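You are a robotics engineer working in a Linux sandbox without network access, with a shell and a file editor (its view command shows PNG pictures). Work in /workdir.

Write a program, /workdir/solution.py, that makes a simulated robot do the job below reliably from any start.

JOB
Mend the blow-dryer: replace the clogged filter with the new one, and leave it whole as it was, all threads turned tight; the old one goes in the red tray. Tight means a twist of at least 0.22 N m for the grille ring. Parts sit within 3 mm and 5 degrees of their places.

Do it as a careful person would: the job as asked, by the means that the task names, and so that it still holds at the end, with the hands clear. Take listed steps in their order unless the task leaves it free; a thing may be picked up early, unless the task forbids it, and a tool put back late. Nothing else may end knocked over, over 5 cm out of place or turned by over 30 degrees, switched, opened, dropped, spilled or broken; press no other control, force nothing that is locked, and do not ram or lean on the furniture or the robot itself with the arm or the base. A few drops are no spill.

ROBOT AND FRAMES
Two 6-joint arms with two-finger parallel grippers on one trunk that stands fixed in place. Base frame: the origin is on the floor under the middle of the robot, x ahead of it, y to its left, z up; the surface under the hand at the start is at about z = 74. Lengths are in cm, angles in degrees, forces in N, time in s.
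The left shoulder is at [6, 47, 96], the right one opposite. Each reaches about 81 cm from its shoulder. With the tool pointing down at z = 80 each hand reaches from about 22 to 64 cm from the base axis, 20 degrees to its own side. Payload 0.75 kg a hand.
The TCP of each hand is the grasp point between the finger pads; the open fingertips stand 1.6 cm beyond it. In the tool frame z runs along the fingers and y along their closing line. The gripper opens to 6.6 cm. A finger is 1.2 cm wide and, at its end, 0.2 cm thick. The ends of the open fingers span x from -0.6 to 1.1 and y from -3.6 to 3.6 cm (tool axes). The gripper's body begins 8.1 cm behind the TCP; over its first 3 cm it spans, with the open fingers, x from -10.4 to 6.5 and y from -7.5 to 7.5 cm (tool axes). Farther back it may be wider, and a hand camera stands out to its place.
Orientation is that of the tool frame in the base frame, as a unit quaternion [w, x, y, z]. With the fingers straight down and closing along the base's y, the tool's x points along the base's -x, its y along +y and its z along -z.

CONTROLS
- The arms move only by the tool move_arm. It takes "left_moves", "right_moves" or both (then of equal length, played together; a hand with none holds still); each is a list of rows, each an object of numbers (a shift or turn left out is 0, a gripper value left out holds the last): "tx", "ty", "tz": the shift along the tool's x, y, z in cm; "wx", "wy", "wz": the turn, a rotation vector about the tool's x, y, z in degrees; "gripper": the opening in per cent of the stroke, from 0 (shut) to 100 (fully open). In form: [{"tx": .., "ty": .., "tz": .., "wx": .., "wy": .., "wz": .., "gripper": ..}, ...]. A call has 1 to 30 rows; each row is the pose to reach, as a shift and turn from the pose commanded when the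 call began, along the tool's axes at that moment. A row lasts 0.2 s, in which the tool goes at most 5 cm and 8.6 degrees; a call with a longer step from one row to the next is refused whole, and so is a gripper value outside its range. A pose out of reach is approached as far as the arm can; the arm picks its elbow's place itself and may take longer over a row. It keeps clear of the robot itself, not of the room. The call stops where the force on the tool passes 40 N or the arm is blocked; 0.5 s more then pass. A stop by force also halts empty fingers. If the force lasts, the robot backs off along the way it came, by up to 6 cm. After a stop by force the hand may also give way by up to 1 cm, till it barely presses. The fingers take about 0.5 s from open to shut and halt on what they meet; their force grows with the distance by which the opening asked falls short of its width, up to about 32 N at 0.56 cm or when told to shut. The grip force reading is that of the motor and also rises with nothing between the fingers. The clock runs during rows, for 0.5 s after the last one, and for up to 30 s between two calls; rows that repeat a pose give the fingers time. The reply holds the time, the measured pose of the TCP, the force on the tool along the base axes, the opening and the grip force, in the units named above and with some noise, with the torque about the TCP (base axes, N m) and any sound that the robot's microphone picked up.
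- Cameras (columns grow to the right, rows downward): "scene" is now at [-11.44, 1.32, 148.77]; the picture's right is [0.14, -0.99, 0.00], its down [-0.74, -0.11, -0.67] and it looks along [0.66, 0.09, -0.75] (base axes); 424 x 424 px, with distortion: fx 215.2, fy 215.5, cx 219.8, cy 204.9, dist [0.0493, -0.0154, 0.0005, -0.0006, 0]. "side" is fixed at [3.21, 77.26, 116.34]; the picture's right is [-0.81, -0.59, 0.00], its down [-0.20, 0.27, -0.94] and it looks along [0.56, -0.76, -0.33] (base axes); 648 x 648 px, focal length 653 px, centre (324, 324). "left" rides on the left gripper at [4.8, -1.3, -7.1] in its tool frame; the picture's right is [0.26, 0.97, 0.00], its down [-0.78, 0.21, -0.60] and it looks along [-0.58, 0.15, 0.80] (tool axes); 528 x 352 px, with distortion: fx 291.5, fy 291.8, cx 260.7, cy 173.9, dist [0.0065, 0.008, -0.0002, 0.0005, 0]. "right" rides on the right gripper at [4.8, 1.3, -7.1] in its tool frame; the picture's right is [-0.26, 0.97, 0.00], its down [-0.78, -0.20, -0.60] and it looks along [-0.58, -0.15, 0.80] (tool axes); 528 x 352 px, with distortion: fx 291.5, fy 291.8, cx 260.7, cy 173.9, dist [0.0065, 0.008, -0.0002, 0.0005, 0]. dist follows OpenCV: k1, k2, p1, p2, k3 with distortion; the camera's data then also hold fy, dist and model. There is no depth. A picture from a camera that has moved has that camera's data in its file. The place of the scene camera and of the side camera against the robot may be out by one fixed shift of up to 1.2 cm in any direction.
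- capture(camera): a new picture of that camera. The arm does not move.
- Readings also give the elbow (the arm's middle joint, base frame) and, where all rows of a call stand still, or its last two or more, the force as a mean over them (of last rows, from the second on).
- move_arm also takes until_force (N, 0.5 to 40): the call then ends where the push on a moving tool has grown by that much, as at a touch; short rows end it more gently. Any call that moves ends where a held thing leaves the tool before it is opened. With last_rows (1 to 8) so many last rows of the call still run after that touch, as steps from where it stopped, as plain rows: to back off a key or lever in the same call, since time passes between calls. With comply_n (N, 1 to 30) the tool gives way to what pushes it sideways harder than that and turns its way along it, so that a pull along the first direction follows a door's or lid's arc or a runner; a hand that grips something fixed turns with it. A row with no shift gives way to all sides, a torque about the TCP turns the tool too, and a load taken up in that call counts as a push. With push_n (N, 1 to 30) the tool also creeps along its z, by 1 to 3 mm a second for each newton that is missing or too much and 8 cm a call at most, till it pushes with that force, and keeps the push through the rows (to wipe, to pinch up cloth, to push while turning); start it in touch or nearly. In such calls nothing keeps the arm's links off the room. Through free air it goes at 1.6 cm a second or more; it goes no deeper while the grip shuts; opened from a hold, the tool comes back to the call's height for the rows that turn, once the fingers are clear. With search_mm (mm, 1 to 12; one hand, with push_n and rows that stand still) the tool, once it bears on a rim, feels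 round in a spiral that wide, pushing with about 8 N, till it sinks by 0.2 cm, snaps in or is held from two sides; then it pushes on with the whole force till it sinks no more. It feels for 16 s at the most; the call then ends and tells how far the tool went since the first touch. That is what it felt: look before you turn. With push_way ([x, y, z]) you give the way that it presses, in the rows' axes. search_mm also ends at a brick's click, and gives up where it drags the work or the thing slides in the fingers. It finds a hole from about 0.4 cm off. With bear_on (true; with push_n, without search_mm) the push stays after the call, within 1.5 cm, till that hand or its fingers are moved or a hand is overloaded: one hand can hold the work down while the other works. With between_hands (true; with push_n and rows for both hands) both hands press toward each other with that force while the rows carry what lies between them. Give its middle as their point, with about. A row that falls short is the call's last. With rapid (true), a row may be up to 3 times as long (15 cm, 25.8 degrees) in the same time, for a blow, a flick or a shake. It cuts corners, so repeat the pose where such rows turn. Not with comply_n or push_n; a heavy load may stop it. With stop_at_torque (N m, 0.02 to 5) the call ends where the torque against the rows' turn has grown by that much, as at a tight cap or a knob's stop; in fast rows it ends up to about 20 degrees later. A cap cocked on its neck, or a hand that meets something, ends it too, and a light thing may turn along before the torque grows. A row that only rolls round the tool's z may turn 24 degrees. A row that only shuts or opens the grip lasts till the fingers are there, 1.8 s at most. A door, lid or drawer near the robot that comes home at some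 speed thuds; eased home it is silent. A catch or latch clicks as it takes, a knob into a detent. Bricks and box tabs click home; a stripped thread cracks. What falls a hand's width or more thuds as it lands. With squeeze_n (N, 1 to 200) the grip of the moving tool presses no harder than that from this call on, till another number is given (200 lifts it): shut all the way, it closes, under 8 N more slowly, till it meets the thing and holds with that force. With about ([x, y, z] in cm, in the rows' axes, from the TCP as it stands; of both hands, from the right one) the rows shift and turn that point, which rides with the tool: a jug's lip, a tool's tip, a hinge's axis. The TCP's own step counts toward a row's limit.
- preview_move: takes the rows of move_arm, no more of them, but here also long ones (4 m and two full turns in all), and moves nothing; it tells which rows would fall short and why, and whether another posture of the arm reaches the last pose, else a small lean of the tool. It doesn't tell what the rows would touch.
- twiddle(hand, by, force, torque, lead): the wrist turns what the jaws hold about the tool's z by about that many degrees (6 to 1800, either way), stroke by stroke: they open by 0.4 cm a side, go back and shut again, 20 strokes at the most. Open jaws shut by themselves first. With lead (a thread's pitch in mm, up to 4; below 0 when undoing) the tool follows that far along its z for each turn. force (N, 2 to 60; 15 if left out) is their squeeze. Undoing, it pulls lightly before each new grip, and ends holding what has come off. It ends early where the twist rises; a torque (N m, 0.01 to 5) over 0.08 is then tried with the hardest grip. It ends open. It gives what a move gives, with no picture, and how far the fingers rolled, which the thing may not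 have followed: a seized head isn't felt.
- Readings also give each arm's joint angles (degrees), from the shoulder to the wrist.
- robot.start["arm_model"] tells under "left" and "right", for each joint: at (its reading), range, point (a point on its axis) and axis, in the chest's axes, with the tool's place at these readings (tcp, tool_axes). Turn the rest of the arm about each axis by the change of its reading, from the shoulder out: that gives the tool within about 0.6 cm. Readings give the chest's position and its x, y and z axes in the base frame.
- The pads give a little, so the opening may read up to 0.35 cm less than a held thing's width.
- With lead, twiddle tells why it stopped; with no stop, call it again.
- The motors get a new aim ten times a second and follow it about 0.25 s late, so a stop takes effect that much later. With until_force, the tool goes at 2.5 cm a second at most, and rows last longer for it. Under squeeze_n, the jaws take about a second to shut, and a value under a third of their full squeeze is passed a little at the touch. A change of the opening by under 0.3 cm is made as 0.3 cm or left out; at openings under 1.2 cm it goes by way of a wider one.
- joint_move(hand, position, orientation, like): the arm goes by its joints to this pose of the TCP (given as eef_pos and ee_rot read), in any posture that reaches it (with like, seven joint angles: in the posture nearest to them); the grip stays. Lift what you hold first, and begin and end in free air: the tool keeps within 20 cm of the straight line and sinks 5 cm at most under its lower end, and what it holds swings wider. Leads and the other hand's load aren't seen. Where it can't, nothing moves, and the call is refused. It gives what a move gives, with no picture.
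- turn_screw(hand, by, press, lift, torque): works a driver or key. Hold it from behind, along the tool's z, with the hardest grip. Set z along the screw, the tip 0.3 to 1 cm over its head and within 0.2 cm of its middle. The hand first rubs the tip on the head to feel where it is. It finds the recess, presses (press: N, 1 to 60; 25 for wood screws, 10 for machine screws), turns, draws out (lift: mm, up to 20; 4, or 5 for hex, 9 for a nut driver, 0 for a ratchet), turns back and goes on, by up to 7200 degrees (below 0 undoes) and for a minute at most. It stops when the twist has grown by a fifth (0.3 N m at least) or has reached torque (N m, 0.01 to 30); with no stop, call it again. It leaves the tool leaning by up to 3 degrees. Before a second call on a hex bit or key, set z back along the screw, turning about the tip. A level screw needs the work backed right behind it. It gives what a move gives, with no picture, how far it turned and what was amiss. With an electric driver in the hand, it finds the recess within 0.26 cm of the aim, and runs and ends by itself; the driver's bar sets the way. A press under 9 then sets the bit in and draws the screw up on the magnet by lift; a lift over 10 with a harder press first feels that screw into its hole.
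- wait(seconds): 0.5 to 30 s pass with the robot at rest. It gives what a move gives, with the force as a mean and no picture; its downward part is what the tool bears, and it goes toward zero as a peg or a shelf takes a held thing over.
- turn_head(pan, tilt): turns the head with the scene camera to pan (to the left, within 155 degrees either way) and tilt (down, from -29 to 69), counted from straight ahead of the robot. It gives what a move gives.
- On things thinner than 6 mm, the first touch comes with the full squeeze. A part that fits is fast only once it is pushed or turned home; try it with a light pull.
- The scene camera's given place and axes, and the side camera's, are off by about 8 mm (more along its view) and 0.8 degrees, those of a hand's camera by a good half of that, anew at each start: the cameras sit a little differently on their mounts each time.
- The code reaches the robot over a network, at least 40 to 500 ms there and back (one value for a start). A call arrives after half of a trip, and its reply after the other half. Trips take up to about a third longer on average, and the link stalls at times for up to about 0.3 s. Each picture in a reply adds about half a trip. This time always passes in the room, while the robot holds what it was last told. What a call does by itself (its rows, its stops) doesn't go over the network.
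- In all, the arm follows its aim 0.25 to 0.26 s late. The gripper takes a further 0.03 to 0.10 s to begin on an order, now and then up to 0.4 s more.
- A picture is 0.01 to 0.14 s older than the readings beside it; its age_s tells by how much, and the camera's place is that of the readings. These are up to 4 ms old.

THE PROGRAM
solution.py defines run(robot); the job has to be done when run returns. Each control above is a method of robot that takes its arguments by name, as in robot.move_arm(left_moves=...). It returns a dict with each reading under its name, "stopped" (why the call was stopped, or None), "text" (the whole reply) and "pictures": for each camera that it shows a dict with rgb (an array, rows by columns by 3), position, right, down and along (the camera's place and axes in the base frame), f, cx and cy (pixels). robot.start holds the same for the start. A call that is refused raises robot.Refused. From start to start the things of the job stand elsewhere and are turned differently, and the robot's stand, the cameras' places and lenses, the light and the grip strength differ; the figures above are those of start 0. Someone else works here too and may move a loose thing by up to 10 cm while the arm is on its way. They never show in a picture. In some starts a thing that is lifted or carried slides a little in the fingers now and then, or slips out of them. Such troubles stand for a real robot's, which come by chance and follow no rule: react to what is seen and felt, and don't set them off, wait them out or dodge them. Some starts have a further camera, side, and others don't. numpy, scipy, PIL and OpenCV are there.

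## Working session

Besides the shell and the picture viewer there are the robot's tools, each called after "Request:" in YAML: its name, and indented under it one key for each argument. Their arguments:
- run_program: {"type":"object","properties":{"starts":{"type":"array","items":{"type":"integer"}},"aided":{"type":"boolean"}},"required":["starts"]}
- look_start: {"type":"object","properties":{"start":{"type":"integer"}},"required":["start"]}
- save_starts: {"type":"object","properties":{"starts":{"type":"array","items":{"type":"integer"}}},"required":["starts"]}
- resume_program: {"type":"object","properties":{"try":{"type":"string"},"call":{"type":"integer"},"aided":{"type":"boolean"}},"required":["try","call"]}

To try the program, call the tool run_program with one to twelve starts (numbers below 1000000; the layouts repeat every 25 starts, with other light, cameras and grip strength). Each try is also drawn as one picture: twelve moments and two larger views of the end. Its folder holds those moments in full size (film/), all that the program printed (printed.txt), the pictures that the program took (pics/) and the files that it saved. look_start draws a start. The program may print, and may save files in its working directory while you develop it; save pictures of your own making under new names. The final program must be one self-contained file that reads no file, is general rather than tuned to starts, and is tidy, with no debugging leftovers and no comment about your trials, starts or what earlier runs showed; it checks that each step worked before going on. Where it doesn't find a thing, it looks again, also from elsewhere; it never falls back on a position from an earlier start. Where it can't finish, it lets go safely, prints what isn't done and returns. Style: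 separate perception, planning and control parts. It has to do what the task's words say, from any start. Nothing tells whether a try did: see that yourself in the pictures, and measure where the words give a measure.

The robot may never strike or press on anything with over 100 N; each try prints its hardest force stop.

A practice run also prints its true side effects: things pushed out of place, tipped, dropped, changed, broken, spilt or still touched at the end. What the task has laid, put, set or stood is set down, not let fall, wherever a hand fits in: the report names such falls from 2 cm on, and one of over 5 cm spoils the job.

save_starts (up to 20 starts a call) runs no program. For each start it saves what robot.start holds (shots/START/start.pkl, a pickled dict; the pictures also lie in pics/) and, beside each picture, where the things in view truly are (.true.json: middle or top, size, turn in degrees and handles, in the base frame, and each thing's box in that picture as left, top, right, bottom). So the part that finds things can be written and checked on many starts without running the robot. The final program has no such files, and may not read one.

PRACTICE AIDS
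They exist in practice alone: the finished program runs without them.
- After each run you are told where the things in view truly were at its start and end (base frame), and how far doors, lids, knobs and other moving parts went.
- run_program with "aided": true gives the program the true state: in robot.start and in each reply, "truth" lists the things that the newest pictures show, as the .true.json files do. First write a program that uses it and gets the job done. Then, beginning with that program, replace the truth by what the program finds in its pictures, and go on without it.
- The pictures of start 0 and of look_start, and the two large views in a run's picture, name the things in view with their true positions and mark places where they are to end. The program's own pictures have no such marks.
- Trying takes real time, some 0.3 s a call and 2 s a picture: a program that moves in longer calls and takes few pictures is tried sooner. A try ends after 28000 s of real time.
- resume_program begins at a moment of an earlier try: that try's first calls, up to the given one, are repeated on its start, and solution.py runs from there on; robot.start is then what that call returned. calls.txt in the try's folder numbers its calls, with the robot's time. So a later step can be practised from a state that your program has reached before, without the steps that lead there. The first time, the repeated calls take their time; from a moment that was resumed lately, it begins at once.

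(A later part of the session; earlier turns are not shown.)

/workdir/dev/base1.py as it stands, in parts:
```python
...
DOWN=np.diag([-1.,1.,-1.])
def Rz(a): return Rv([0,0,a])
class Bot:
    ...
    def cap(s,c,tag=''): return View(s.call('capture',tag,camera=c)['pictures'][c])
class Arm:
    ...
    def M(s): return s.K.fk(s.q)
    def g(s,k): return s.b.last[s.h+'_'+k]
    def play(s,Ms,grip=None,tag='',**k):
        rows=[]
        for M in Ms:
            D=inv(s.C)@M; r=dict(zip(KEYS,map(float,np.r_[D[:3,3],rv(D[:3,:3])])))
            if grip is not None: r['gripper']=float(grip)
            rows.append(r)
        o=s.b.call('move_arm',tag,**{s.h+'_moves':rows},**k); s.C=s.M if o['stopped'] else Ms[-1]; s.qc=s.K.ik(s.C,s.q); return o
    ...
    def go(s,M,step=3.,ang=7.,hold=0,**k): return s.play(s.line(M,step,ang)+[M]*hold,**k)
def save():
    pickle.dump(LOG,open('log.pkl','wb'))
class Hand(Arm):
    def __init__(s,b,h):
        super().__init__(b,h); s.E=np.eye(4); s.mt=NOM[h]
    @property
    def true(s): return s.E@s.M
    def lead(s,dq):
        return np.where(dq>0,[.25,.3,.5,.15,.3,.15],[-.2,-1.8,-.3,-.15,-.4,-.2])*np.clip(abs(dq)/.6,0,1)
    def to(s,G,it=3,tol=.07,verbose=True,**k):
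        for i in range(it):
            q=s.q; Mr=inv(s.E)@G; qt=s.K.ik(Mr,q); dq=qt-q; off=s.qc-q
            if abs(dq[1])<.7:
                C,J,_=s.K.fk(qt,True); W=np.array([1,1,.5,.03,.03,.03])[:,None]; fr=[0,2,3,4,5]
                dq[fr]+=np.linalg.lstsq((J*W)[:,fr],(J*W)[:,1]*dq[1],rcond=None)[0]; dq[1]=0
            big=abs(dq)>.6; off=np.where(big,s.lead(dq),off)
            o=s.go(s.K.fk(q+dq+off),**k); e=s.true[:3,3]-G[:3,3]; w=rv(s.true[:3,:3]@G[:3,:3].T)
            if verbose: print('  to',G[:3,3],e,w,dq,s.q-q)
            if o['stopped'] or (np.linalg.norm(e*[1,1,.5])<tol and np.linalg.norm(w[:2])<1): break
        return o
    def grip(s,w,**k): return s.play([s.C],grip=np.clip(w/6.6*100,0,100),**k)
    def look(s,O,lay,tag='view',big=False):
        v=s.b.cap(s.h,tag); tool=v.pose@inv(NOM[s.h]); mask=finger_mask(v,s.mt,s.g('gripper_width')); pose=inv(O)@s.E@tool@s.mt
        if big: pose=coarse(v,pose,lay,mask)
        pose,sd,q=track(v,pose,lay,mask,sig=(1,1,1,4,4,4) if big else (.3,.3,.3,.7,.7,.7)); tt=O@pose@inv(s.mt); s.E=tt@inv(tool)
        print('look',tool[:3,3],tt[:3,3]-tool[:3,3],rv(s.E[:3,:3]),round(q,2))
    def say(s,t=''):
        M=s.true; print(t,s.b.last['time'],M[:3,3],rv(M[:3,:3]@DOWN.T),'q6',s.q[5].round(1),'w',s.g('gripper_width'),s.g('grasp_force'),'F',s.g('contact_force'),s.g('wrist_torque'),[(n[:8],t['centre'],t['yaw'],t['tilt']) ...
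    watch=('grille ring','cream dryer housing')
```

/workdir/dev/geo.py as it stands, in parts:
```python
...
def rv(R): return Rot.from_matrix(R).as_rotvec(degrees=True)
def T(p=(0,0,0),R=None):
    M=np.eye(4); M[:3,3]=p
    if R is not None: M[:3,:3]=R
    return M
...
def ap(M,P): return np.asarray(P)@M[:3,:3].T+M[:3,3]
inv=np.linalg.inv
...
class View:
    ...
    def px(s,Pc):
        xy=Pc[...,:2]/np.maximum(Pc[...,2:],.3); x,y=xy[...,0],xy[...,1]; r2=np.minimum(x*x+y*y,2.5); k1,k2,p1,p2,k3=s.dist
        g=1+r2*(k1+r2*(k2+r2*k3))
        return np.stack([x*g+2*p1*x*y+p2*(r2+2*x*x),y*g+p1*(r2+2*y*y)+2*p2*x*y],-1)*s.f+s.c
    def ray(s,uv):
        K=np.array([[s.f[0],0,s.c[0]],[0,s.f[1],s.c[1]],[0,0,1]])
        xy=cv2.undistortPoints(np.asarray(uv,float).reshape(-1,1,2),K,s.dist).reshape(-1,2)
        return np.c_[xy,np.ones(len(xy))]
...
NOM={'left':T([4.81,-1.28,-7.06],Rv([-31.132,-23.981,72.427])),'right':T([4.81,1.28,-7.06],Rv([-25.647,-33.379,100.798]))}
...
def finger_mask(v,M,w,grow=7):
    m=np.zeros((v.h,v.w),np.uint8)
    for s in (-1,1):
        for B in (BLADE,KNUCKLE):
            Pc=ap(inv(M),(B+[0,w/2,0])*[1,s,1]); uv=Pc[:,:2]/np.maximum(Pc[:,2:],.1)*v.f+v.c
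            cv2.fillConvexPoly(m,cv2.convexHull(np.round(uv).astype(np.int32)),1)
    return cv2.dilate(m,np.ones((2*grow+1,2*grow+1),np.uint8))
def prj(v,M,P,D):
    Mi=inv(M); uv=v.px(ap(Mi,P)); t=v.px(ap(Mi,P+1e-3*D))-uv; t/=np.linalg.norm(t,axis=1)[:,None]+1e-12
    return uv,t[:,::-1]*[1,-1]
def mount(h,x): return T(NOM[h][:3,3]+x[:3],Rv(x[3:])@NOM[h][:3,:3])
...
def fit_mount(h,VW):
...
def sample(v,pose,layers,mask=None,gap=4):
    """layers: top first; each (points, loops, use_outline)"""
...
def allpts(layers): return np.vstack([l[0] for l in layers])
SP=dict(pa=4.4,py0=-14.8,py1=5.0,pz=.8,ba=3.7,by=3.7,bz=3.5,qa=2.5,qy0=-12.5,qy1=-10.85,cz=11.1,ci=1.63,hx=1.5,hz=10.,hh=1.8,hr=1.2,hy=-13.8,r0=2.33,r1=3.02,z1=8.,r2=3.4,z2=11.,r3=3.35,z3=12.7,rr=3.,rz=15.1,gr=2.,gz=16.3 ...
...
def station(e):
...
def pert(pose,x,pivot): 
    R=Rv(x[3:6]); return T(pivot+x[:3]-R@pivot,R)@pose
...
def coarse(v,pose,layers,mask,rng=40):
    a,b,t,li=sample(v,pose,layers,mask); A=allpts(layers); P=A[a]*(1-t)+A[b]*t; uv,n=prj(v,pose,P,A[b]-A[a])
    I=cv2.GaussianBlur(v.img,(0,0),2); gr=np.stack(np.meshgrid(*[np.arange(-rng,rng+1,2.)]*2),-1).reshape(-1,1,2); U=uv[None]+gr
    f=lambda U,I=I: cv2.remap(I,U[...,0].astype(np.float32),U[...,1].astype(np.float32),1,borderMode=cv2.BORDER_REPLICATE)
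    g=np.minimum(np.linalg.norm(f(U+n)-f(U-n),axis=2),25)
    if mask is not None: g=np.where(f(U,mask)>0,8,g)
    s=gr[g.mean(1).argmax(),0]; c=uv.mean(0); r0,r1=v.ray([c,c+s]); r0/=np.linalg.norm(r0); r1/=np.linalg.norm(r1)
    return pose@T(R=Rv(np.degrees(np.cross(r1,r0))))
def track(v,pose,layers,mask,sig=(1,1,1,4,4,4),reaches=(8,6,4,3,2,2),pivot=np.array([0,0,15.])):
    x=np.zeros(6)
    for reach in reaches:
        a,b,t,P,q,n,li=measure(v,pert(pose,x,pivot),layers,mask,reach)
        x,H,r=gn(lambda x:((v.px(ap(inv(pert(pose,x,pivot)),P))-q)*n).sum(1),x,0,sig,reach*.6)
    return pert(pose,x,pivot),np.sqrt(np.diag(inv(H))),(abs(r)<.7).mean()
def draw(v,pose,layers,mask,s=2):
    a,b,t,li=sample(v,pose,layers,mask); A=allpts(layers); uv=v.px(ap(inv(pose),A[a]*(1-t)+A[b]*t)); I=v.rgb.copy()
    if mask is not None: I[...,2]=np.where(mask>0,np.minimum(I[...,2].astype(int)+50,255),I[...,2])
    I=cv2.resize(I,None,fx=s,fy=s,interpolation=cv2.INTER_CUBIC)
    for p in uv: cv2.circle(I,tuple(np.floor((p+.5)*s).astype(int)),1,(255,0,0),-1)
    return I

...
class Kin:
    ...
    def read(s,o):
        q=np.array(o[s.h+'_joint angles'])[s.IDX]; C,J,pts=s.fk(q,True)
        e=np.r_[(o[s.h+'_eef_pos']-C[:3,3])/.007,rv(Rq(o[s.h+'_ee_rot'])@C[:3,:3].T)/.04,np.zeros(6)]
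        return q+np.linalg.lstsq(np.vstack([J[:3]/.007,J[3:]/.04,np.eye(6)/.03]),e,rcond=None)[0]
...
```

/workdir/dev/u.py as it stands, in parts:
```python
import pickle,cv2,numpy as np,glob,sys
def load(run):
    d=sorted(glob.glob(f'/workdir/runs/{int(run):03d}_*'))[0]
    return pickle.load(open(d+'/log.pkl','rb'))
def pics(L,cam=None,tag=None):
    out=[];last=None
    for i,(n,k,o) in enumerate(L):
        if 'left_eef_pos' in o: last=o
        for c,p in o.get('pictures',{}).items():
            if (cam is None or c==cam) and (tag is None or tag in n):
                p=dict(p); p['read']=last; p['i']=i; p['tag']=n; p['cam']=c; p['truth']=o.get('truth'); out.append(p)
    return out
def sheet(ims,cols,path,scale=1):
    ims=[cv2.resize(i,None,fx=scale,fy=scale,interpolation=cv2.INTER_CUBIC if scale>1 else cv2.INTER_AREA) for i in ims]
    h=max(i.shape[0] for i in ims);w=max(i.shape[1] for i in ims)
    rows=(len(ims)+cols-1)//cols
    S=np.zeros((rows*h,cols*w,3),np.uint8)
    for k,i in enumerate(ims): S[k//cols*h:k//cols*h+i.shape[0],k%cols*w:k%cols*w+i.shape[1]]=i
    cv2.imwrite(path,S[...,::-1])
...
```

```bash
cd /workdir; ls runs; head -32 runs/005*/printed.txt | cut -c1-260
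```

```text
003_start0
004_start1
005_start0
005_start3
005_start9
==> runs/005_start0/printed.txt <==
[ 0.4  -0.52 -0.46 -0.15 -0.08  0.42] [0.01 0.01 0.01 0.04 0.05 0.04] 0.05199407585339544
  to [43.1 23.  99.4] [-0.07 -0.15  0.1 ] [ 0.08 -0.32 -0.11] [ 19.87  25.1  -14.69   0.02 -10.87  19.96] [ 20.2   24.96 -14.67  -0.22 -10.97  20.21]
look [43.13 22.72 99.47] [0.09 0.01 0.1 ] [-1.65  1.17 -1.68] 0.9
  to [48.1 20.  94.4] [0.14 0.02 0.03] [ 0.16 -0.46  0.18] [ -0.06  13.53 -11.46  -1.86  -1.9  -87.98] [ -0.01  13.53 -11.51  -2.26  -2.13 -87.69]
  to [48.1 20.  94.4] [ 0.22 -0.08 -0.  ] [ 0.23 -0.23 -0.03] [-0.04  0.    0.05  0.4   0.24 -0.29] [ 0.01  0.44 -0.7   0.09  0.48 -0.22]
look [48.45 20.2  94.36] [-0.08 -0.03  0.05] [-1.43  0.88 -1.49] 0.83
  to [48.1 20.  91.4] [0.03 0.14 0.07] [ 0.31 -0.15 -0.19] [-0.04  1.19  3.78  0.63 -4.8  -0.15] [-0.05  1.07  3.83  0.29 -4.68 -0.28]
  to [48.1 20.  91.4] [-0.01 -0.04 -0.07] [-0.23  0.09 -0.27] [ 0.02  0.    0.14  0.34 -0.35  0.13] [-0.04  0.13  0.06  0.59 -0.3  -0.25]
look [48.24 20.06 91.26] [-0.08 -0.01  0.11] [-1.41  0.8  -1.37] 0.77
  to [48.1 20.  89.5] [ 0.12  0.08 -0.01] [ 0.   -0.08  0.21] [ 0.09  1.12  1.8  -0.21 -2.8   0.38] [-0.04  1.18  1.69 -0.26 -2.83  0.47]
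  to [48.1 20.  89.5] [ 0.03  0.03 -0.1 ] [-0.09  0.13  0.23] [ 0.13  0.   -0.01  0.05  0.17 -0.1 ] [ 0.02  0.04  0.12  0.2  -0.04 -0.01]
look [48.28 20.06 89.28] [-0.1   0.05  0.09] [-1.43  0.76 -1.25] 0.72
down 13.2 [48.14 20.14 89.38] [ -0.15  -0.01 -89.64] q6 -54.9 w 6.59 0.1 F [0.4, -0.2, 1.5] [0.0, 0.01, 0.02] [('grille r', [48.1, 20.0, 88.4], -90.0, 0), ('cream dr', [48.1, 14.4, 81.7], -90.0, 0)]
look [48.22 20.04 89.31] [-0.13  0.06  0.01] [-1.51  0.74 -1.21] 0.63
grip 16.7 [48.05 20.15 89.3 ] [ -0.15   0.03 -89.72] q6 -54.9 w 5.92 31.4 F [-0.5, -0.5, 10.9] [0.05, 0.15, 0.02] [('grille r', [48.1, 20.0, 88.5], -90.0, 0), ('cream dr', [48.1, 14.4, 81.8], -90.0, 0)]
turn 18.9 [48.03 20.1  89.34] [  0.03  -0.   -84.87] q6 -49.9 w 5.92 31.9 F [-0.2, 0.1, 12.2] [0.1, 0.18, -0.16] [('grille r', [48.1, 19.9, 88.6], -85.0, 0), ('cream dr', [48.1, 14.4, 81.8], -90.0, 0)]
turn 20.1 [48.03 20.08 89.37] [  0.01  -0.06 -78.65] q6 -43.7 w 5.92 31.9 F [-3.5, 2.2, 7.5] [0.01, -0.21, -0.08] [('grille r', [48.1, 19.9, 88.6], -79.0, 0), ('cream dr', [48.1, 14.4, 81.8], -90.0, 0)]
turn 21.5 [48.04 20.07 89.4 ] [ -0.07  -0.17 -72.48] q6 -37.6 w 5.92 32.8 F [-1.2, -0.3, 8.3] [-0.11, -0.24, -0.04] [('grille r', [48.2, 19.9, 88.6], -73.0, 1), ('cream dr', [48.1, 14.4, 81.8], -90.0, 1)]
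turn 23.4 [48.02 20.04 89.43] [ -0.12  -0.17 -32.66] q6 2.3 w 5.92 32.3 F [1.6, -0.5, 10.4] [0.18, 0.09, -0.06] [('grille r', [48.2, 19.9, 88.7], -33.0, 1), ('cream dr', [48.2, 14.4, 81.9], -90.0, 1)]
turn 25.2 [48.   19.99 89.45] [-0.14 -0.19  7.34] q6 42.4 w 5.92 31.7 F [-0.9, -0.2, 7.9] [0.15, 0.14, -0.05] [('grille r', [48.2, 20.0, 88.7], 7.0, 1), ('cream dr', [48.2, 14.4, 81.9], -90.0, 1)]
turn 27.1 [48.02 19.96 89.47] [-0.29 -0.08 47.26] q6 82.2 w 5.94 31.7 F [-2.3, 0.0, 4.1] [-0.16, -0.3, -0.02] [('grille r', [48.2, 20.0, 88.7], 47.0, 1), ('cream dr', [48.1, 14.5, 82.0], -90.0, 1)]
turn 28.9 [48.07 19.94 89.49] [-0.42 -0.01 87.33] q6 122.3 w 5.94 32.3 F [-1.8, 1.3, 3.9] [-0.07, -0.23, -0.05] [('grille r', [48.2, 20.1, 88.8], 87.0, 1), ('cream dr', [48.1, 14.5, 82.0], -90.0, 1)]
turn 30.7 [48.14 20.01 89.52] [ -0.42   0.07 127.38] q6 162.3 w 5.94 31.8 F [-2.8, 2.2, 3.0] [-0.05, -0.24, -0.02] [('grille r', [48.1, 20.1, 88.8], 127.0, 1), ('cream dr', [48.1, 14.5, 82.0], -90.0, 1)]
look [48.31 19.94 89.5 ] [-0.17 -0.01 -0.18] [-1.44  0.63 -1.03] 0.64
end 30.7 [48.1  19.93 89.33] [ -0.51  -0.06 127.56] q6 162.3 w 5.94 31.8 F [-2.8, 2.2, 3.0] [-0.05, -0.24, -0.02] [('grille r', [48.1, 20.1, 88.8], 127.0, 1), ('cream dr', [48.1, 14.5, 82.0], -90.0, 1)]
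time: 30.7
left_eef_pos: [48.27, 19.95, 89.5]
left_ee_rot: [-0.014, 0.901, -0.434, 0.003]
left_contact_force: [-2.8, 2.2, 3.0]
left_wrist_torque: [-0.05, -0.24, -0.02]
left_gripper_width: 5.94
left_grasp_force: 31.8

==> runs/005_start3/printed.txt <==
[-0.03  0.05 -0.39  0.22  0.18 -0.06] [0.01 0.01 0.01 0.04 0.05 0.03] 0.0562220045286369
  to [43.1 13.  99.4] [0.09 0.04 0.14] [-0.25 -0.23 -0.27] [ -6.71  30.41 -22.3    0.04  -8.72  -6.68] [ -6.82  30.22 -22.24   0.06  -8.92  -7.06]
look [43.28 12.94 99.56] [0.47 0.07 0.03] [ 3.48 -1.67 -0.77] 0.91
  to [48.1 10.  94.4] [-0.05  0.05  0.  ] [-0.04  0.52  0.13] [ -1.76  15.02 -16.7    3.63   0.99 -90.57] [ -1.9   15.22 -17.07   4.01   1.52 -90.56]
look [47.53  9.67 94.48] [0.45 0.5  0.21] [ 3.33 -1.54 -1.37] 0.48
  to [48.1 10.  91.4] [0.18 0.1  0.16] [ 0.01  0.16 -0.37] [ 0.47  0.71  4.86 -0.58 -5.96  0.57] [ 0.22  1.03  3.97 -0.48 -5.25 -0.01]
  to [48.1 10.  91.4] [ 0.11  0.06 -0.31] [0.03 0.18 0.1 ] [ 0.25  0.    0.29 -0.1  -0.14  0.6 ] [ 0.11  0.04  0.83  0.   -0.85  0.51]
  to [48.1 10.  91.4] [-0.12 -0.01 -0.02] [0.55 0.2  0.11] [ 0.14  0.   -0.62 -0.11  0.77  0.09] [ 0.33 -0.04 -0.52 -0.38  0.9   0.4 ]
  to [48.1 10.  91.4] [-0.03 -0.13  0.4 ] [ 0.32 -0.03 -0.02] [-0.19  0.   -0.03  0.28 -0.19 -0.31] [ 0.    0.03 -0.88  0.01  0.53 -0.08]
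look [47.57  9.11 91.64] [0.4  0.6  0.47] [ 3.92 -1.51 -1.59] 0.49
  to [48.1 10.  89.5] [ 0.04 -0.17  0.13] [-0.18 -0.11 -0.15] [-0.32  0.    5.    0.72 -5.62 -0.45] [-0.25  0.19  4.37  0.78 -5.35 -0.51]
  to [48.1 10.  89.5] [ 0.08  0.05 -0.16] [-0.08  0.07 -0.15] [-0.07  0.    0.26 -0.06  0.09  0.07] [-0.19 -0.01  0.6   0.05 -0.38 -0.24]
  to [48.1 10.  89.5] [ 0.09  0.09 -0.16] [0.01 0.08 0.28] [ 0.12  0.   -0.32 -0.11  0.44  0.31] [-0.01  0.02 -0.02 -0.06  0.07  0.43]
  to [48.1 10.  89.5] [ 0.07  0.15 -0.17] [0.19 0.11 0.27] [ 0.13  0.   -0.33 -0.05  0.4  -0.12] [-0.   -0.01  0.03 -0.11  0.12  0.  ]
look [47.71  9.37 88.87] [0.4  0.74 0.67] [ 4.81 -1.43 -1.97] 0.54
down 16.5 [48.09 10.11 89.51] [  0.7    1.   -90.08] q6 -48.0 w 6.6 0.1 F [-1.6, 2.1, -0.1] [-0.11, -0.18, -0.09] [('grille r', [48.0, 10.0, 88.6], -90.0, 0), ('cream dr', [48.1, 4.4, 81.9], -90.0, 0)]
look [47.75  9.38 88.98] [0.53 0.62 0.42] [ 4.25 -0.87 -2.38] 0.55
grip 19.9 [48.26 10.04 89.36] [  0.03   1.1  -90.52] q6 -48.0 w 6.08 33.3 F [5.8, -3.4, 7.0] [0.2, -0.03, 0.03] [('grille r', [47.8, 10.0, 88.7], -90.0, 1), ('cream dr', [48.0, 4.4, 81.9], -90.0, 1)]
turn 22.1 [48.28 10.14 89.45] [  0.41   1.22 -85.43] q6 -42.8 w 6.06 31.0 F [-1.3, 3.8, 6.5] [-0.02, -0.46, 0.0] [('grille r', [47.8, 9.9, 88.7], -89.0, 1), ('cream dr', [48.1, 4.4, 81.9], -89.0, 1)]
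turn 23.3 [48.34 10.23 89.54] [  0.55   1.21 -80.05] q6 -37.5 w 5.98 29.0 F [-0.1, 3.8, 7.3] [0.11, -0.34, -0.35] [('grille r', [47.9, 9.7, 88.7], -89.0, 2), ('cream dr', [48.1, 4.3, 81.8], -89.0, 2)]
turn 24.5 [48.3  10.4  89.67] [  0.75   1.64 -74.68] q6 -32.2 w 5.9 27.2 F [-7.2, 10.6, -1.1] [0.03, -0.46, -0.52] [('grille r', [47.9, 9.7, 88.7], -89.0, 2), ('cream dr', [48.1, 4.3, 81.8], -89.0, 2)]
turn 26.8 [48.5  10.27 89.74] [  0.95   0.63 -33.03] q6 9.4 w 5.82 32.4 F [2.8, -0.4, 5.6] [0.38, -0.23, -0.06] [('grille r', [47.9, 9.8, 88.7], -44.0, 1), ('cream dr', [48.1, 4.4, 81.8], -89.0, 1)]
turn 28.7 [48.49 10.37 89.78] [1.08 0.45 6.91] q6 49.2 w 5.82 31.6 F [3.5, 0.5, 8.4] [0.53, 0.03, -0.11] [('grille r', [47.9, 9.8, 88.7], -4.0, 2), ('cream dr', [48.1, 4.4, 81.8], -89.0, 2)]
turn 30.5 [48.46 10.45 89.78] [ 1.42  0.15 47.16] q6 89.4 w 5.82 32.4 F [-4.0, 8.0, 3.8] [-0.07, -0.3, -0.07] [('grille r', [47.9, 9.7, 88.8], 36.0, 2), ('cream dr', [48.1, 4.3, 81.8], -89.0, 2)]
turn 32.3 [48.47 10.5  89.8 ] [ 1.58 -0.33 86.99] q6 129.2 w 5.82 31.8 F [-5.5, 8.4, 3.6] [-0.09, -0.25, -0.03] [('grille r', [48.1, 9.7, 88.8], 76.0, 2), ('cream dr', [48.1, 4.3, 81.8], -90.0, 2)]
turn 34.2 [48.49 10.46 89.8 ] [  1.46  -0.86 127.3 ] q6 169.5 w 5.82 32.1 F [0.2, 3.7, 4.2] [0.27, -0.17, -0.03] [('grille r', [48.3, 9.7, 88.8], 116.0, 2), ('cream dr', [48.2, 4.3, 81.8], -90.0, 2)]
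look [47.95  9.85 89.35] [0.68 0.37 0.63] [ 4.7   0.37 -1.98] 0.6
end 34.2 [48.62 10.24 89.97] [  3.07  -0.71 127.72] q6 169.5 w 5.82 32.1 F [0.2, 3.7, 4.2] [0.27, -0.17, -0.03] [('grille r', [48.3, 9.7, 88.8], 117.0, 2), ('cream dr', [48.2, 4.3, 81.8], -90.0, 2)]
time: 34.2
left_eef_pos: [47.94, 9.87, 89.34]
left_ee_rot: [0.03, 0.905, -0.425, -0.001]
left_contact_force: [0.2, 3.7, 4.2]

==> runs/005_start9/printed.txt <==
[ 0.5  -0.17 -0.44  0.35 -0.24  0.1 ] [0.01 0.01 0.01 0.04 0.05 0.04] 0.0352297045205492
  to [48.1 18.  99.4] [-0.11  0.17  0.21] [ 0.09  0.07 -0.18] [  3.47  21.53 -26.24   0.07   4.14   3.61] [  3.4   21.16 -26.01   0.04   4.38   3.36]
look [48.1  18.12 99.55] [-2.12 -0.04 -0.13] [ 3.3  -1.14  1.99] 0.46
  to [53.1 15.  94.4] [-1.37  1.01 -0.26] [0.25 0.04 0.38] [ -2.09  38.6  -63.32   3.66  23.8  -92.27] [ -2.19  19.32 -24.8    3.21   4.76 -93.18]
  to [53.1 15.  94.4] [-1.29  0.97 -0.28] [0.24 0.02 0.37] [  0.1   19.31 -38.58   0.45  19.07   0.91] [-0.    0.46 -0.85  0.    0.37  0.01]
look [53.74 15.51 94.28] [-1.71  0.39 -0.2 ] [ 3.21 -0.53  1.1 ] 0.46
  to [53.1 15.  91.4] [ 0.25 -0.04  0.57] [-0.56 -0.53 -0.32] [ 0.42  5.72 -6.03 -0.22 -0.34  0.91] [ 0.23  6.22 -8.1  -0.    0.49  0.51]
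  to [53.1 15.  91.4] [ 0.45 -0.17  0.82] [-0.78 -1.12  0.08] [ 0.19  0.    1.09 -0.21 -0.19  0.43] [ 0.04  0.74 -1.94 -0.12  0.57  0.49]
  to [53.1 15.  91.4] [ 0.2  -0.05  0.48] [-0.16 -0.74  0.36] [ 0.15 -1.24  4.   -0.09 -1.4  -0.09] [ 0.15 -1.09  2.78 -0.35 -1.04  0.29]
  to [53.1 15.  91.4] [ 0.05 -0.4   0.87] [-0.67 -1.04  0.17] [ 0.    0.    0.93  0.26 -0.17 -0.37] [ 0.26 -0.59  0.39  0.27 -0.34  0.11]
look [54.84 14.1  92.47] [-1.52  0.6  -0.26] [ 3.62 -0.15  0.73] 0.43
  to [53.1 15.  89.5] [ 0.21 -0.42  2.71] [-1.26 -2.02 -0.62] [-0.04 -2.13  9.5   0.09 -6.68 -0.24] [ 0.05 -3.81  7.6   0.09 -5.49 -0.57]
  to [53.1 15.  89.5] [ 0.18 -0.45  2.72] [-1.47 -2.12 -0.55] [-0.09  1.68  1.91  0.   -1.19  0.33] [ 0.   -0.42  0.8   0.11 -0.58  0.06]
  to [53.1 15.  89.5] [ 0.16 -0.46  2.72] [-1.49 -2.09 -0.45] [-0.1   2.1   1.1  -0.11 -0.61  0.27] [ 0.   -0.01 -0.    0.03  0.03  0.1 ]
  to [53.1 15.  89.5] [ 0.15 -0.45  2.74] [-1.51 -2.02 -0.14] [-0.1   2.1   1.1  -0.14 -0.64  0.17] [-0.02  0.02 -0.08  0.06  0.11  0.3 ]
look [54.78 13.94 92.51] [-1.44  0.74 -0.09] [ 3.61 -0.84  0.17] 0.48
down 15.2 [53.33 14.69 92.42] [  0.91  -3.31 -90.7 ] q6 -57.6 w 6.59 0.0 F [-8.9, 4.9, 17.6] [0.23, 0.53, -0.07] [('grille r', [53.1, 14.8, 88.6], -90.0, 1), ('cream dr', [53.1, 9.4, 81.8], -90.0, 1)]
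look [54.61 13.71 92.35] [-1.33  0.97  0.76] [ 3.61 -0.98  0.33] 0.58
grip 17.9 [53.21 14.69 93.09] [  0.86  -3.21 -90.58] q6 -57.4 w 0.0 24.2 F [-4.0, 1.2, 19.5] [0.25, 0.17, 0.03] [('grille r', [53.9, 14.8, 88.6], -92.0, 5), ('cream dr', [53.2, 9.4, 81.8], -92.0, 5)]
turn 19.6 [53.47 14.68 93.08] [  0.99  -3.71 -85.12] q6 -52.0 w 0.0 24.3 F [3.3, -4.0, 23.1] [0.25, 0.17, -0.09] [('grille r', [54.0, 14.8, 88.6], -93.0, 5), ('cream dr', [53.2, 9.4, 81.8], -93.0, 5)]
turn 20.7 [53.56 14.74 93.12] [  0.79  -4.03 -79.01] q6 -46.0 w 0.0 25.3 F [-1.9, -0.7, 17.9] [0.28, 0.05, -0.07] [('grille r', [54.0, 14.8, 88.6], -93.0, 5), ('cream dr', [53.2, 9.4, 81.8], -93.0, 5)]
turn 21.8 [53.67 14.79 93.1 ] [  0.63  -3.95 -73.03] q6 -40.1 w 0.0 25.2 F [2.9, -3.0, 22.1] [0.33, 0.06, -0.07] [('grille r', [54.0, 14.8, 88.6], -93.0, 5), ('cream dr', [53.2, 9.4, 81.8], -93.0, 5)]
turn 23.4 [54.1  15.21 93.17] [ -0.51  -4.25 -32.48] q6 0.0 w 0.0 24.5 F [7.9, -3.4, 22.2] [0.15, 0.2, -0.13] [('grille r', [54.0, 14.8, 88.6], -93.0, 5), ('cream dr', [53.2, 9.4, 81.8], -93.0, 5)]
turn 25.1 [54.21 15.71 93.19] [-1.38 -3.65  7.85] q6 40.0 w 0.0 24.6 F [6.8, -1.5, 22.9] [0.17, 0.21, -0.11] [('grille r', [54.0, 14.8, 88.6], -93.0, 5), ('cream dr', [53.2, 9.4, 81.8], -93.0, 5)]
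turn 26.8 [54.12 16.01 93.16] [-1.81 -2.52 47.99] q6 79.9 w 0.0 24.2 F [-8.3, 10.5, 16.5] [-0.04, 0.05, -0.07] [('grille r', [54.0, 14.7, 88.6], -93.0, 5), ('cream dr', [53.2, 9.3, 81.8], -93.0, 5)]
turn 28.4 [54.13 16.   93.09] [-2.97 -1.92 87.99] q6 119.9 w 0.0 24.7 F [-3.7, 6.1, 18.5] [0.16, 0.06, -0.06] [('grille r', [54.1, 14.7, 88.6], -93.0, 6), ('cream dr', [53.2, 9.3, 81.8], -93.0, 6)]
turn 30.1 [54.32 15.98 93.09] [ -4.51  -1.04 127.88] q6 159.8 w 0.0 24.5 F [4.7, 2.1, 23.1] [0.27, 0.14, -0.07] [('grille r', [54.1, 14.7, 88.6], -93.0, 6), ('cream dr', [53.2, 9.3, 81.8], -93.0, 6)]
look [55.66 14.98 92.27] [-1.66  0.95  0.28] [ 3.49 -2.31  1.22] 0.45
end 30.1 [54.01 15.95 92.51] [ -6.1   -1.68 128.67] q6 159.8 w 0.0 24.5 F [4.7, 2.1, 23.1] [0.27, 0.14, -0.07] [('grille r', [54.1, 14.7, 88.6], -93.0, 6), ('cream dr', [53.2, 9.3, 81.8], -93.0, 6)]
time: 30.1
left_eef_pos: [55.66, 15.0, 92.23]
left_ee_rot: [0.025, 0.897, -0.44, 0.038]
```

```bash
cd /workdir; sed -i 's/def load(run):/def load(run,s=None):/; s/{int(run):03d}_\*.))\[0\]/{int(run):03d}_'"'"'+("*" if s is None else f"start{s}")))[0]/' dev/u.py; head -5 dev/u.py; cat > dev/s4.py <<'E'
import sys,json; sys.path.insert(0,'dev')
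from u import *; from geo import *
np.set_printoptions(precision=2,suppress=True,linewidth=170)
ims=[];lay=station(SP)
for s,c,sel in ((9,[53.1,15,74],(0,1)),(3,[48.1,10,74],(1,3)),(0,[48.1,20,74],(3,5))):
    L=load(5,s); P=pics(L,'left'); O=T(c); M=mount('left',fit_mount('left',[(View(P[0]),6.59)])[0]); E=np.eye(4)
    for i,p in enumerate(P[1:]):
        v=View(p); tool=v.pose@inv(NOM['left']); mask=finger_mask(v,M,p['read']['left_gripper_width']); pose=inv(O)@E@tool@M
        if i==0: pose=coarse(v,pose,lay,mask)
        pose,sd,q=track(v,pose,lay,mask,sig=(1,1,1,4,4,4) if i==0 else (.3,.3,.3,.7,.7,.7)); E=O@pose@inv(M)@inv(tool)
        if i in sel: ims.append(draw(v,pose,lay,mask,2.2)[:620,150:950])
sheet(ims,2,'tmp/a.png',.85)
E
python3 dev/s4.py
```

```text
import pickle,cv2,numpy as np,glob,sys
def load(run,s=None):
    d=sorted(glob.glob(f'/workdir/runs/{int(run):03d}_'+("*" if s is None else f"start{s}")))[0]
    return pickle.load(open(d+'/log.pkl','rb'))
def pics(L,cam=None,tag=None):
```

View /workdir/tmp/a.png

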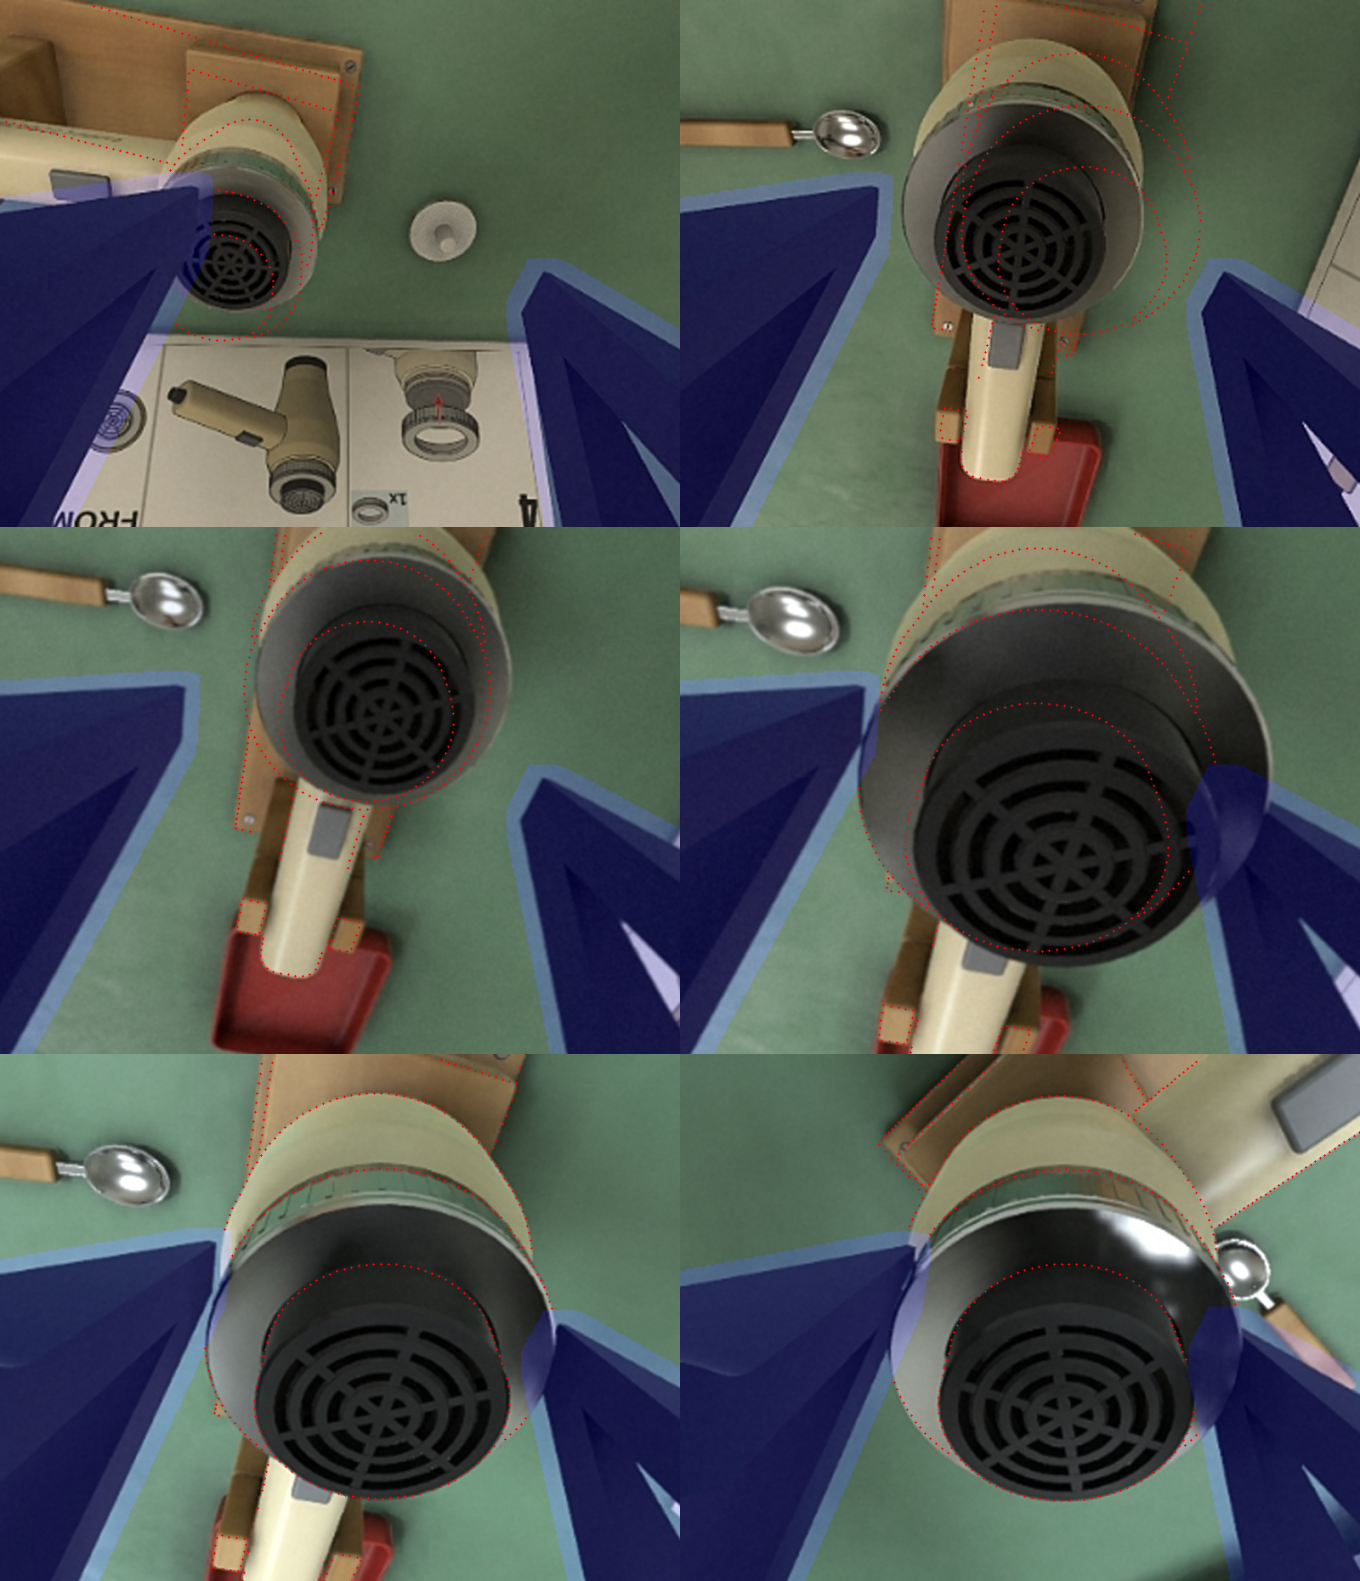

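```bash
cd /workdir; cat >> dev/geo.py <<'E'
def edge_maps(v,mask,pad):
    I=cv2.GaussianBlur(np.log(v.img+20)*80,(0,0),1.2); gx=cv2.Sobel(I,-1,1,0)/8; gy=cv2.Sobel(I,-1,0,1)/8; out=[]
    R=[np.linalg.norm(gx*np.cos(a)+gy*np.sin(a),axis=2) for a in np.arange(8)*np.pi/8]
    for k in range(8):
        s=np.clip((R[k]-2*R[(k+4)%8])/6,0,1).astype(np.float32); s=cv2.GaussianBlur(cv2.dilate(s,np.ones((3,3))),(0,0),1.5)
        if mask is not None: s[mask>0]=.25
        out.append(np.pad(s,pad,constant_values=.25))
    return np.array(out)
def search(v,pose,layers,mask,sig,pivot,K=150,rng=40,top=4):
    a,b,t,li=sample(v,pose,layers,None,6); A=allpts(layers); P=A[a]*(1-t)+A[b]*t; pad=rng+40; S=edge_maps(v,mask,pad)
    W=np.lib.stride_tricks.sliding_window_view(S,(2*rng+1,2*rng+1),(1,2))[...,::2,::2]
    X=np.random.default_rng(0).normal(size=(K,6))*sig; X[0]=0; los=pivot-pose[:3,3]; los/=np.linalg.norm(los); X[:,:3]=X[:,2:3]*los; out=[]
    for x in X:
        p=pert(pose,x,pivot); uv,n=prj(v,p,P,A[b]-A[a]); o=np.round(np.arctan2(n[:,1],n[:,0])/np.pi*8).astype(int)%8; ij=np.clip(np.round(uv)+40,0,[v.w+79,v.h+79]).astype(int)
        sc=W[o,ij[:,1],ij[:,0]].mean(0); k=np.unravel_index(sc.argmax(),sc.shape); s=np.array(k[::-1])*2-rng
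        c=ap(inv(p),pivot); r=v.ray(v.px(c)+s)[0]; out.append((sc.max(),p@T(c-r*c[2])))
    out.sort(key=lambda o:-o[0])
    res=[track(v,p,layers,mask,sig,(5,4,3,2,2),pivot) for s,p in out[:top]]
    return max(res,key=lambda r:r[2])
E
cat > dev/s5.py <<'E'
import sys,json,time; sys.path.insert(0,'dev')
from u import *; from geo import *
np.set_printoptions(precision=2,suppress=True,linewidth=170)
ims=[];lay=station(SP); pv=np.array([0,0,15.])
for s,c in ((9,[53.1,15,74]),(3,[48.1,10,74])):
    L=load(5,s); P=pics(L,'left'); O=T(c); M=mount('left',fit_mount('left',[(View(P[0]),6.59)])[0])
    for i,p in enumerate(P[:5]):
        t0=time.time(); v=View(p); tool=v.pose@inv(NOM['left']); mask=finger_mask(v,M,p['read']['left_gripper_width'])
        pose,sd,q=search(v,inv(O)@tool@M,lay,mask,np.array([.5,.5,.5,2.5,2.5,2.5]),pv); tt=O@pose@inv(M)
        print(s,tool[:3,3],tt[:3,3]-tool[:3,3],rv(tt[:3,:3]@tool[:3,:3].T),round(q,2),p['read']['left_joint angles'],round(time.time()-t0,2))
for s in range(25):
    d=pickle.load(open(f'shots/{s}/start.pkl','rb')); Tt={t['name']:t for f in glob.glob(f'shots/{s}/pics/*.true.json') for t in json.load(open(f))['things']}; O=T(Tt['grille ring']['centre'][:2]+[74])
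    if s==16: continue
    v=View(d['pictures']['left']); M=mount('left',fit_mount('left',[(v,6.59)])[0]); tool=v.pose@inv(NOM['left']); mask=finger_mask(v,M,6.59)
    pose,sd,q=search(v,inv(O)@tool@M,lay,mask,np.array([.5,.5,.5,2.5,2.5,2.5]),pv); tt=O@pose@inv(M)
    print(s,tool[:3,3],tt[:3,3]-tool[:3,3],rv(tt[:3,:3]@tool[:3,:3].T),round(q,2))
E
python3 dev/s5.py
```

```text
9 [ 41.42  25.67 103.18] [0.82 0.33 0.64] [ 4.08  1.69 -5.95] 0.94 [31.1, 11.0, 0.0, 81.3, 0.0, 88.4, 30.9] 0.17
9 [48.1  18.12 99.55] [ 0.32  0.22 -0.01] [ 3.81  0.41 -5.48] 0.9 [34.5, 32.2, 0.0, 55.2, 0.0, 92.7, 34.3] 0.18
9 [53.74 15.51 94.28] [-0.03  0.16 -0.2 ] [ 3.97 -0.08 -4.98] 0.79 [32.3, 52.0, 0.0, 29.6, 3.2, 97.9, -58.9] 0.18
9 [54.84 14.1  92.47] [-0.18  0.3  -0.26] [ 3.92 -0.12 -4.84] 0.79 [33.0, 57.3, 0.0, 22.7, 3.0, 97.5, -57.5] 0.18
9 [54.78 13.94 92.51] [-0.07  0.4  -0.29] [ 3.39 -0.41 -5.21] 0.74 [33.0, 53.0, 0.0, 31.0, 3.3, 91.6, -57.6] 0.18
3 [ 29.14  20.22 110.77] [0.89 0.3  0.43] [ 3.19 -1.62 -0.43] 0.94 [49.2, 0.0, 0.0, 80.9, 0.0, 99.7, 49.1] 0.16
3 [43.28 12.94 99.56] [0.47 0.07 0.03] [ 3.48 -1.67 -0.78] 0.91 [42.4, 30.2, 0.0, 58.7, 0.1, 90.8, 42.1] 0.18
3 [47.53  9.67 94.48] [ 0.16 -0.05 -0.15] [ 3.84 -1.9  -0.42] 0.85 [40.5, 45.4, 0.0, 41.6, 4.1, 92.3, -48.5] 0.19
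3 [47.57  9.11 91.64] [ 0.14 -0.02 -0.15] [ 3.69 -1.99 -0.75] 0.83 [41.1, 46.5, 0.0, 45.0, 3.2, 87.6, -47.7] 0.19
3 [47.71  9.37 88.87] [ 0.21 -0.03 -0.32] [ 3.79 -1.67 -1.18] 0.69 [40.7, 46.7, 0.0, 50.0, 3.9, 82.1, -48.0] 0.19
0 [ 36.64  39.9  108.41] [ 0.53 -1.06  0.95] [ 0.02  1.44 -1.67] 0.85
1 [ 29.85  19.15 113.48] [ 0.82 -0.67  0.31] [-0.4  -0.26 -4.57] 0.8
2 [ 36.59  25.61 103.16] [ 0.83 -0.22  0.94] [ 5.51 -2.75 -4.46] 0.82
3 [ 29.14  20.22 110.77] [0.89 0.3  0.43] [ 3.19 -1.62 -0.43] 0.94
4 [ 33.08  25.66 107.35] [0.01 0.08 0.69] [-0.05  2.01 -1.45] 0.83
5 [ 34.58  23.59 109.32] [ 0.65 -0.11  0.61] [0.21 0.77 0.2 ] 0.85
6 [ 34.32  31.01 106.32] [ 2.24  6.81 -0.34] [-5.73 -0.3  -3.17] 1.0
7 [ 38.73  31.25 105.31] [ 0.52 -0.92  0.74] [ 0.95  0.21 -1.77] 0.78
8 [ 33.14  25.53 110.79] [ 0.92 -0.5   0.43] [ 0.29 -2.33  1.43] 0.9
9 [ 41.42  25.67 103.18] [0.82 0.33 0.64] [ 4.08  1.69 -5.95] 0.94
10 [ 33.91  24.53 108.59] [ 0.22 -0.28  0.92] [-1.04  2.44  4.22] 0.9
11 [ 31.37  27.76 114.39] [ 0.28 -0.13  0.97] [-0.22  0.95  1.17] 0.91
12 [ 35.34  22.47 103.18] [0.92 0.62 0.82] [2.79 2.32 1.8 ] 0.92
13 [ 35.61  40.26 109.86] [ 2.17 -4.33  1.24] [ 1.67  5.34 -2.01] 0.78
14 [ 28.57  20.96 114.08] [1.4  0.65 0.67] [2.28 0.74 3.65] 0.87
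15 [ 35.77  21.69 106.2 ] [0.83 0.15 0.09] [-0.25  4.14 -4.24] 0.83
17 [ 34.61  28.59 111.77] [ 0.78 -0.05  0.63] [ 2.47 -0.45 -3.2 ] 0.89
18 [ 30.01  18.82 113.76] [3.24 5.17 1.59] [-1.34  5.85  0.21] 0.88
19 [ 32.44  26.41 110.31] [ 1.33 -0.79  0.74] [-3.37  5.02  1.84] 0.79
20 [ 29.73  19.23 111.73] [ 1.26 -0.03  0.26] [-0.16  2.82 -3.3 ] 0.83
21 [ 32.77  32.7  107.25] [ 0.84 -0.15  1.13] [ 1.28  2.41 -0.27] 0.9
22 [ 31.11  28.02 116.03] [0.86 0.17 1.05] [4.58 0.3  1.92] 0.8
23 [ 31.82  15.67 107.37] [ 0.61 -0.48  0.33] [-2.37  1.51  1.54] 0.81
24 [ 29.6   19.52 111.18] [ 0.97 -0.56  0.42] [-2.37  1.36 -3.32] 0.83
```

```bash
cd /workdir; python3 - <<'E'
s=open('dev/base1.py').read()
s=s.replace("LOG=[]","LOG=[]\nimport builtins\nF=open('out.txt','w')\ndef print(*a): builtins.print(*a,file=F,flush=True)")
s=s.replace("s.E=np.eye(4); s.mt","s.dp=np.zeros(3); s.dR=np.eye(3); s.mt").replace("def true(s): return s.E@s.M","def true(s): return s.fix(s.M)\n    def fix(s,M): return T(M[:3,3]+s.dp,s.dR@M[:3,:3])").replace("Mr=inv(s.E)@G","Mr=T(G[:3,3]-s.dp,s.dR.T@G[:3,:3])")
i=s.index("    def look"); j=s.index("    def say")
s=s[:i]+'''    def look(s,O,lay,tag='view',big=False):
        v=s.b.cap(s.h,tag); tool=v.pose@inv(NOM[s.h]); mask=finger_mask(v,s.mt,s.g('gripper_width')); pose=inv(O)@s.fix(tool)@s.mt
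        pose,sd,q=search(v,pose,lay,mask,np.array([.5,.5,.5,2.5,2.5,2.5] if big else [.3,.3,.3,.7,.7,.7]),np.array([0,0,15.]),K=150 if big else 30); tt=O@pose@inv(s.mt)
        if q>.6: s.dp=tt[:3,3]-tool[:3,3]; s.dR=tt[:3,:3]@tool[:3,:3].T
        print('look',tool[:3,3],s.dp,rv(s.dR),round(q,2))
'''+s[j:]
s=s.replace("verbose=True","verbose=False").replace("(n[:8],t['centre'],t['yaw'],t['tilt'])","(n[:2],*t['centre'],t['yaw'],t['tilt'])")
open('dev/base1.py','w').write(s)
E
cat > dev/e4.py <<'E'
def run(robot):
    b=Bot(robot); a=Hand(b,'left'); RING,GR,OLD,NEW,H='grille ring','black grille','clogged filter','new filter','cream dryer housing'
    a.watch=(RING,GR)
    def pos(n): return np.array(b.truth[n]['centre'])
    def roll(deg,dz=0,step=20):
        n=int(np.ceil(abs(deg)/step))
        for k0 in range(0,n,8):
            m=min(8,n-k0); a.play([a.C@T([0,0,-dz*k/n],Rz(-deg*k/n)) for k in range(1,m+1)])
    def put(name,xy,h,w):
        a.to(T([*xy,94],DOWN),it=1); b.cap('left','carry'+name); a.to(T([*xy,74+h+2.5],DOWN),it=1); b.cap('left','low'+name)
        for i in range(8):
            foot=b.truth[name]['foot_top_z'][0]; a.go(T([0,0,-max(.3,min(1.5,foot-74.3))])@a.C); a.say('put')
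            if foot<74.05: break
        a.grip(w); a.say('open'); b.cap('left','put'+name)
        for z in (3,7):
            a.to(T([*xy,74+h+z],DOWN),it=1); b.cap('left','table'+name)
        a.to(T([*xy,95],DOWN),it=1)
    try:
        b.truth={t['name']:t for t in robot.start['truth']}; c=pos(RING); O=T([c[0],c[1],74]); lay=station(SP)
        x,sd,r=fit_mount('left',[(View(robot.start['pictures']['left']),6.59)]); a.mt=mount('left',x)
        a.to(T(c+[-5,1,10],DOWN),it=1); a.look(O,lay,big=True)
        a.to(T(c+[0,0,5],DOWN),it=1); roll(-150-a.q[5]); R=Rz(rv(a.true[:3,:3]@DOWN.T)[2])@DOWN
        for stroke in range(5):
            c=pos(RING); O=T(c-[0,0,14.4])
            a.to(T(c+[0,0,3],R),it=2); a.look(O,lay)
            a.to(T(c+[0,0,1.2],R),it=3,step=.7); a.say('down')
            a.grip(0); a.say('grip')
            for i in range(5):
                roll(60,.033); a.say('turn')
            z0=a.M[2,3]
            for i in range(3):
                a.go(T([0,0,.4])@a.C); a.say('lift')
                if a.M[2,3]>z0+.5: break
            b.cap('left','lift')
            if pos(RING)[2]-pos(GR)[2]>.1: break
            a.go(T([0,0,-.4*(i+1)])@a.C); a.say('back')
            a.grip(6.6); a.say('open'); a.to(T(c+[0,0,3.5],a.true[:3,:3]),it=1); a.say('up'); roll(-300)
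        Rn=a.true[:3,:3]
        for z in (3.5,6):
            a.to(T(c+[0,0,z],Rn),it=1); b.cap('left','ringup'); a.say('ringup')
        b.cap('side'); roll(-rv(Rn@DOWN.T)[2]); b.cap('left','ringup')
        put(RING,(38,42),1.9,6.6)
        a.watch=(GR,H); c=pos(GR)
        for z in (7,4,1.8):
            a.to(T(c+[0,0,z],DOWN),it=2); b.cap('left','grille')
        a.grip(0); a.say('grip')
        for z in (3.5,6):
            a.to(T(c+[0,0,z],DOWN),it=1,step=.7); b.cap('left','grilleup'); a.say('up')
        b.cap('side'); put(GR,(36,32),3,5.6)
        a.to(T(c+[0,0,7],DOWN),it=1); b.cap('left','old'); a.watch=(OLD,H); c=pos(OLD); a.grip(3)
        for z in (4,1.7):
            a.to(T(c+[.3,0,z],DOWN),it=2); b.cap('left','old')
        a.grip(0); a.say('grip')
        for z in (3.7,6.5):
            a.to(T(c+[.3,0,z],DOWN),it=1,step=.7); b.cap('left','oldup'); a.say('up')
        b.cap('side'); put(OLD,(29,25),2.9,3)
        a.grip(6.6)
        for d in ([-6,0,9],[0,0,7],[0,0,4]):
            a.to(T(c+d,DOWN),it=1); b.cap('left','empty')
        b.cap('side'); a.say('end')
    finally: save()
E
cat dev/geo.py dev/base1.py dev/e4.py > solution.py
```

```text
(no output)
```

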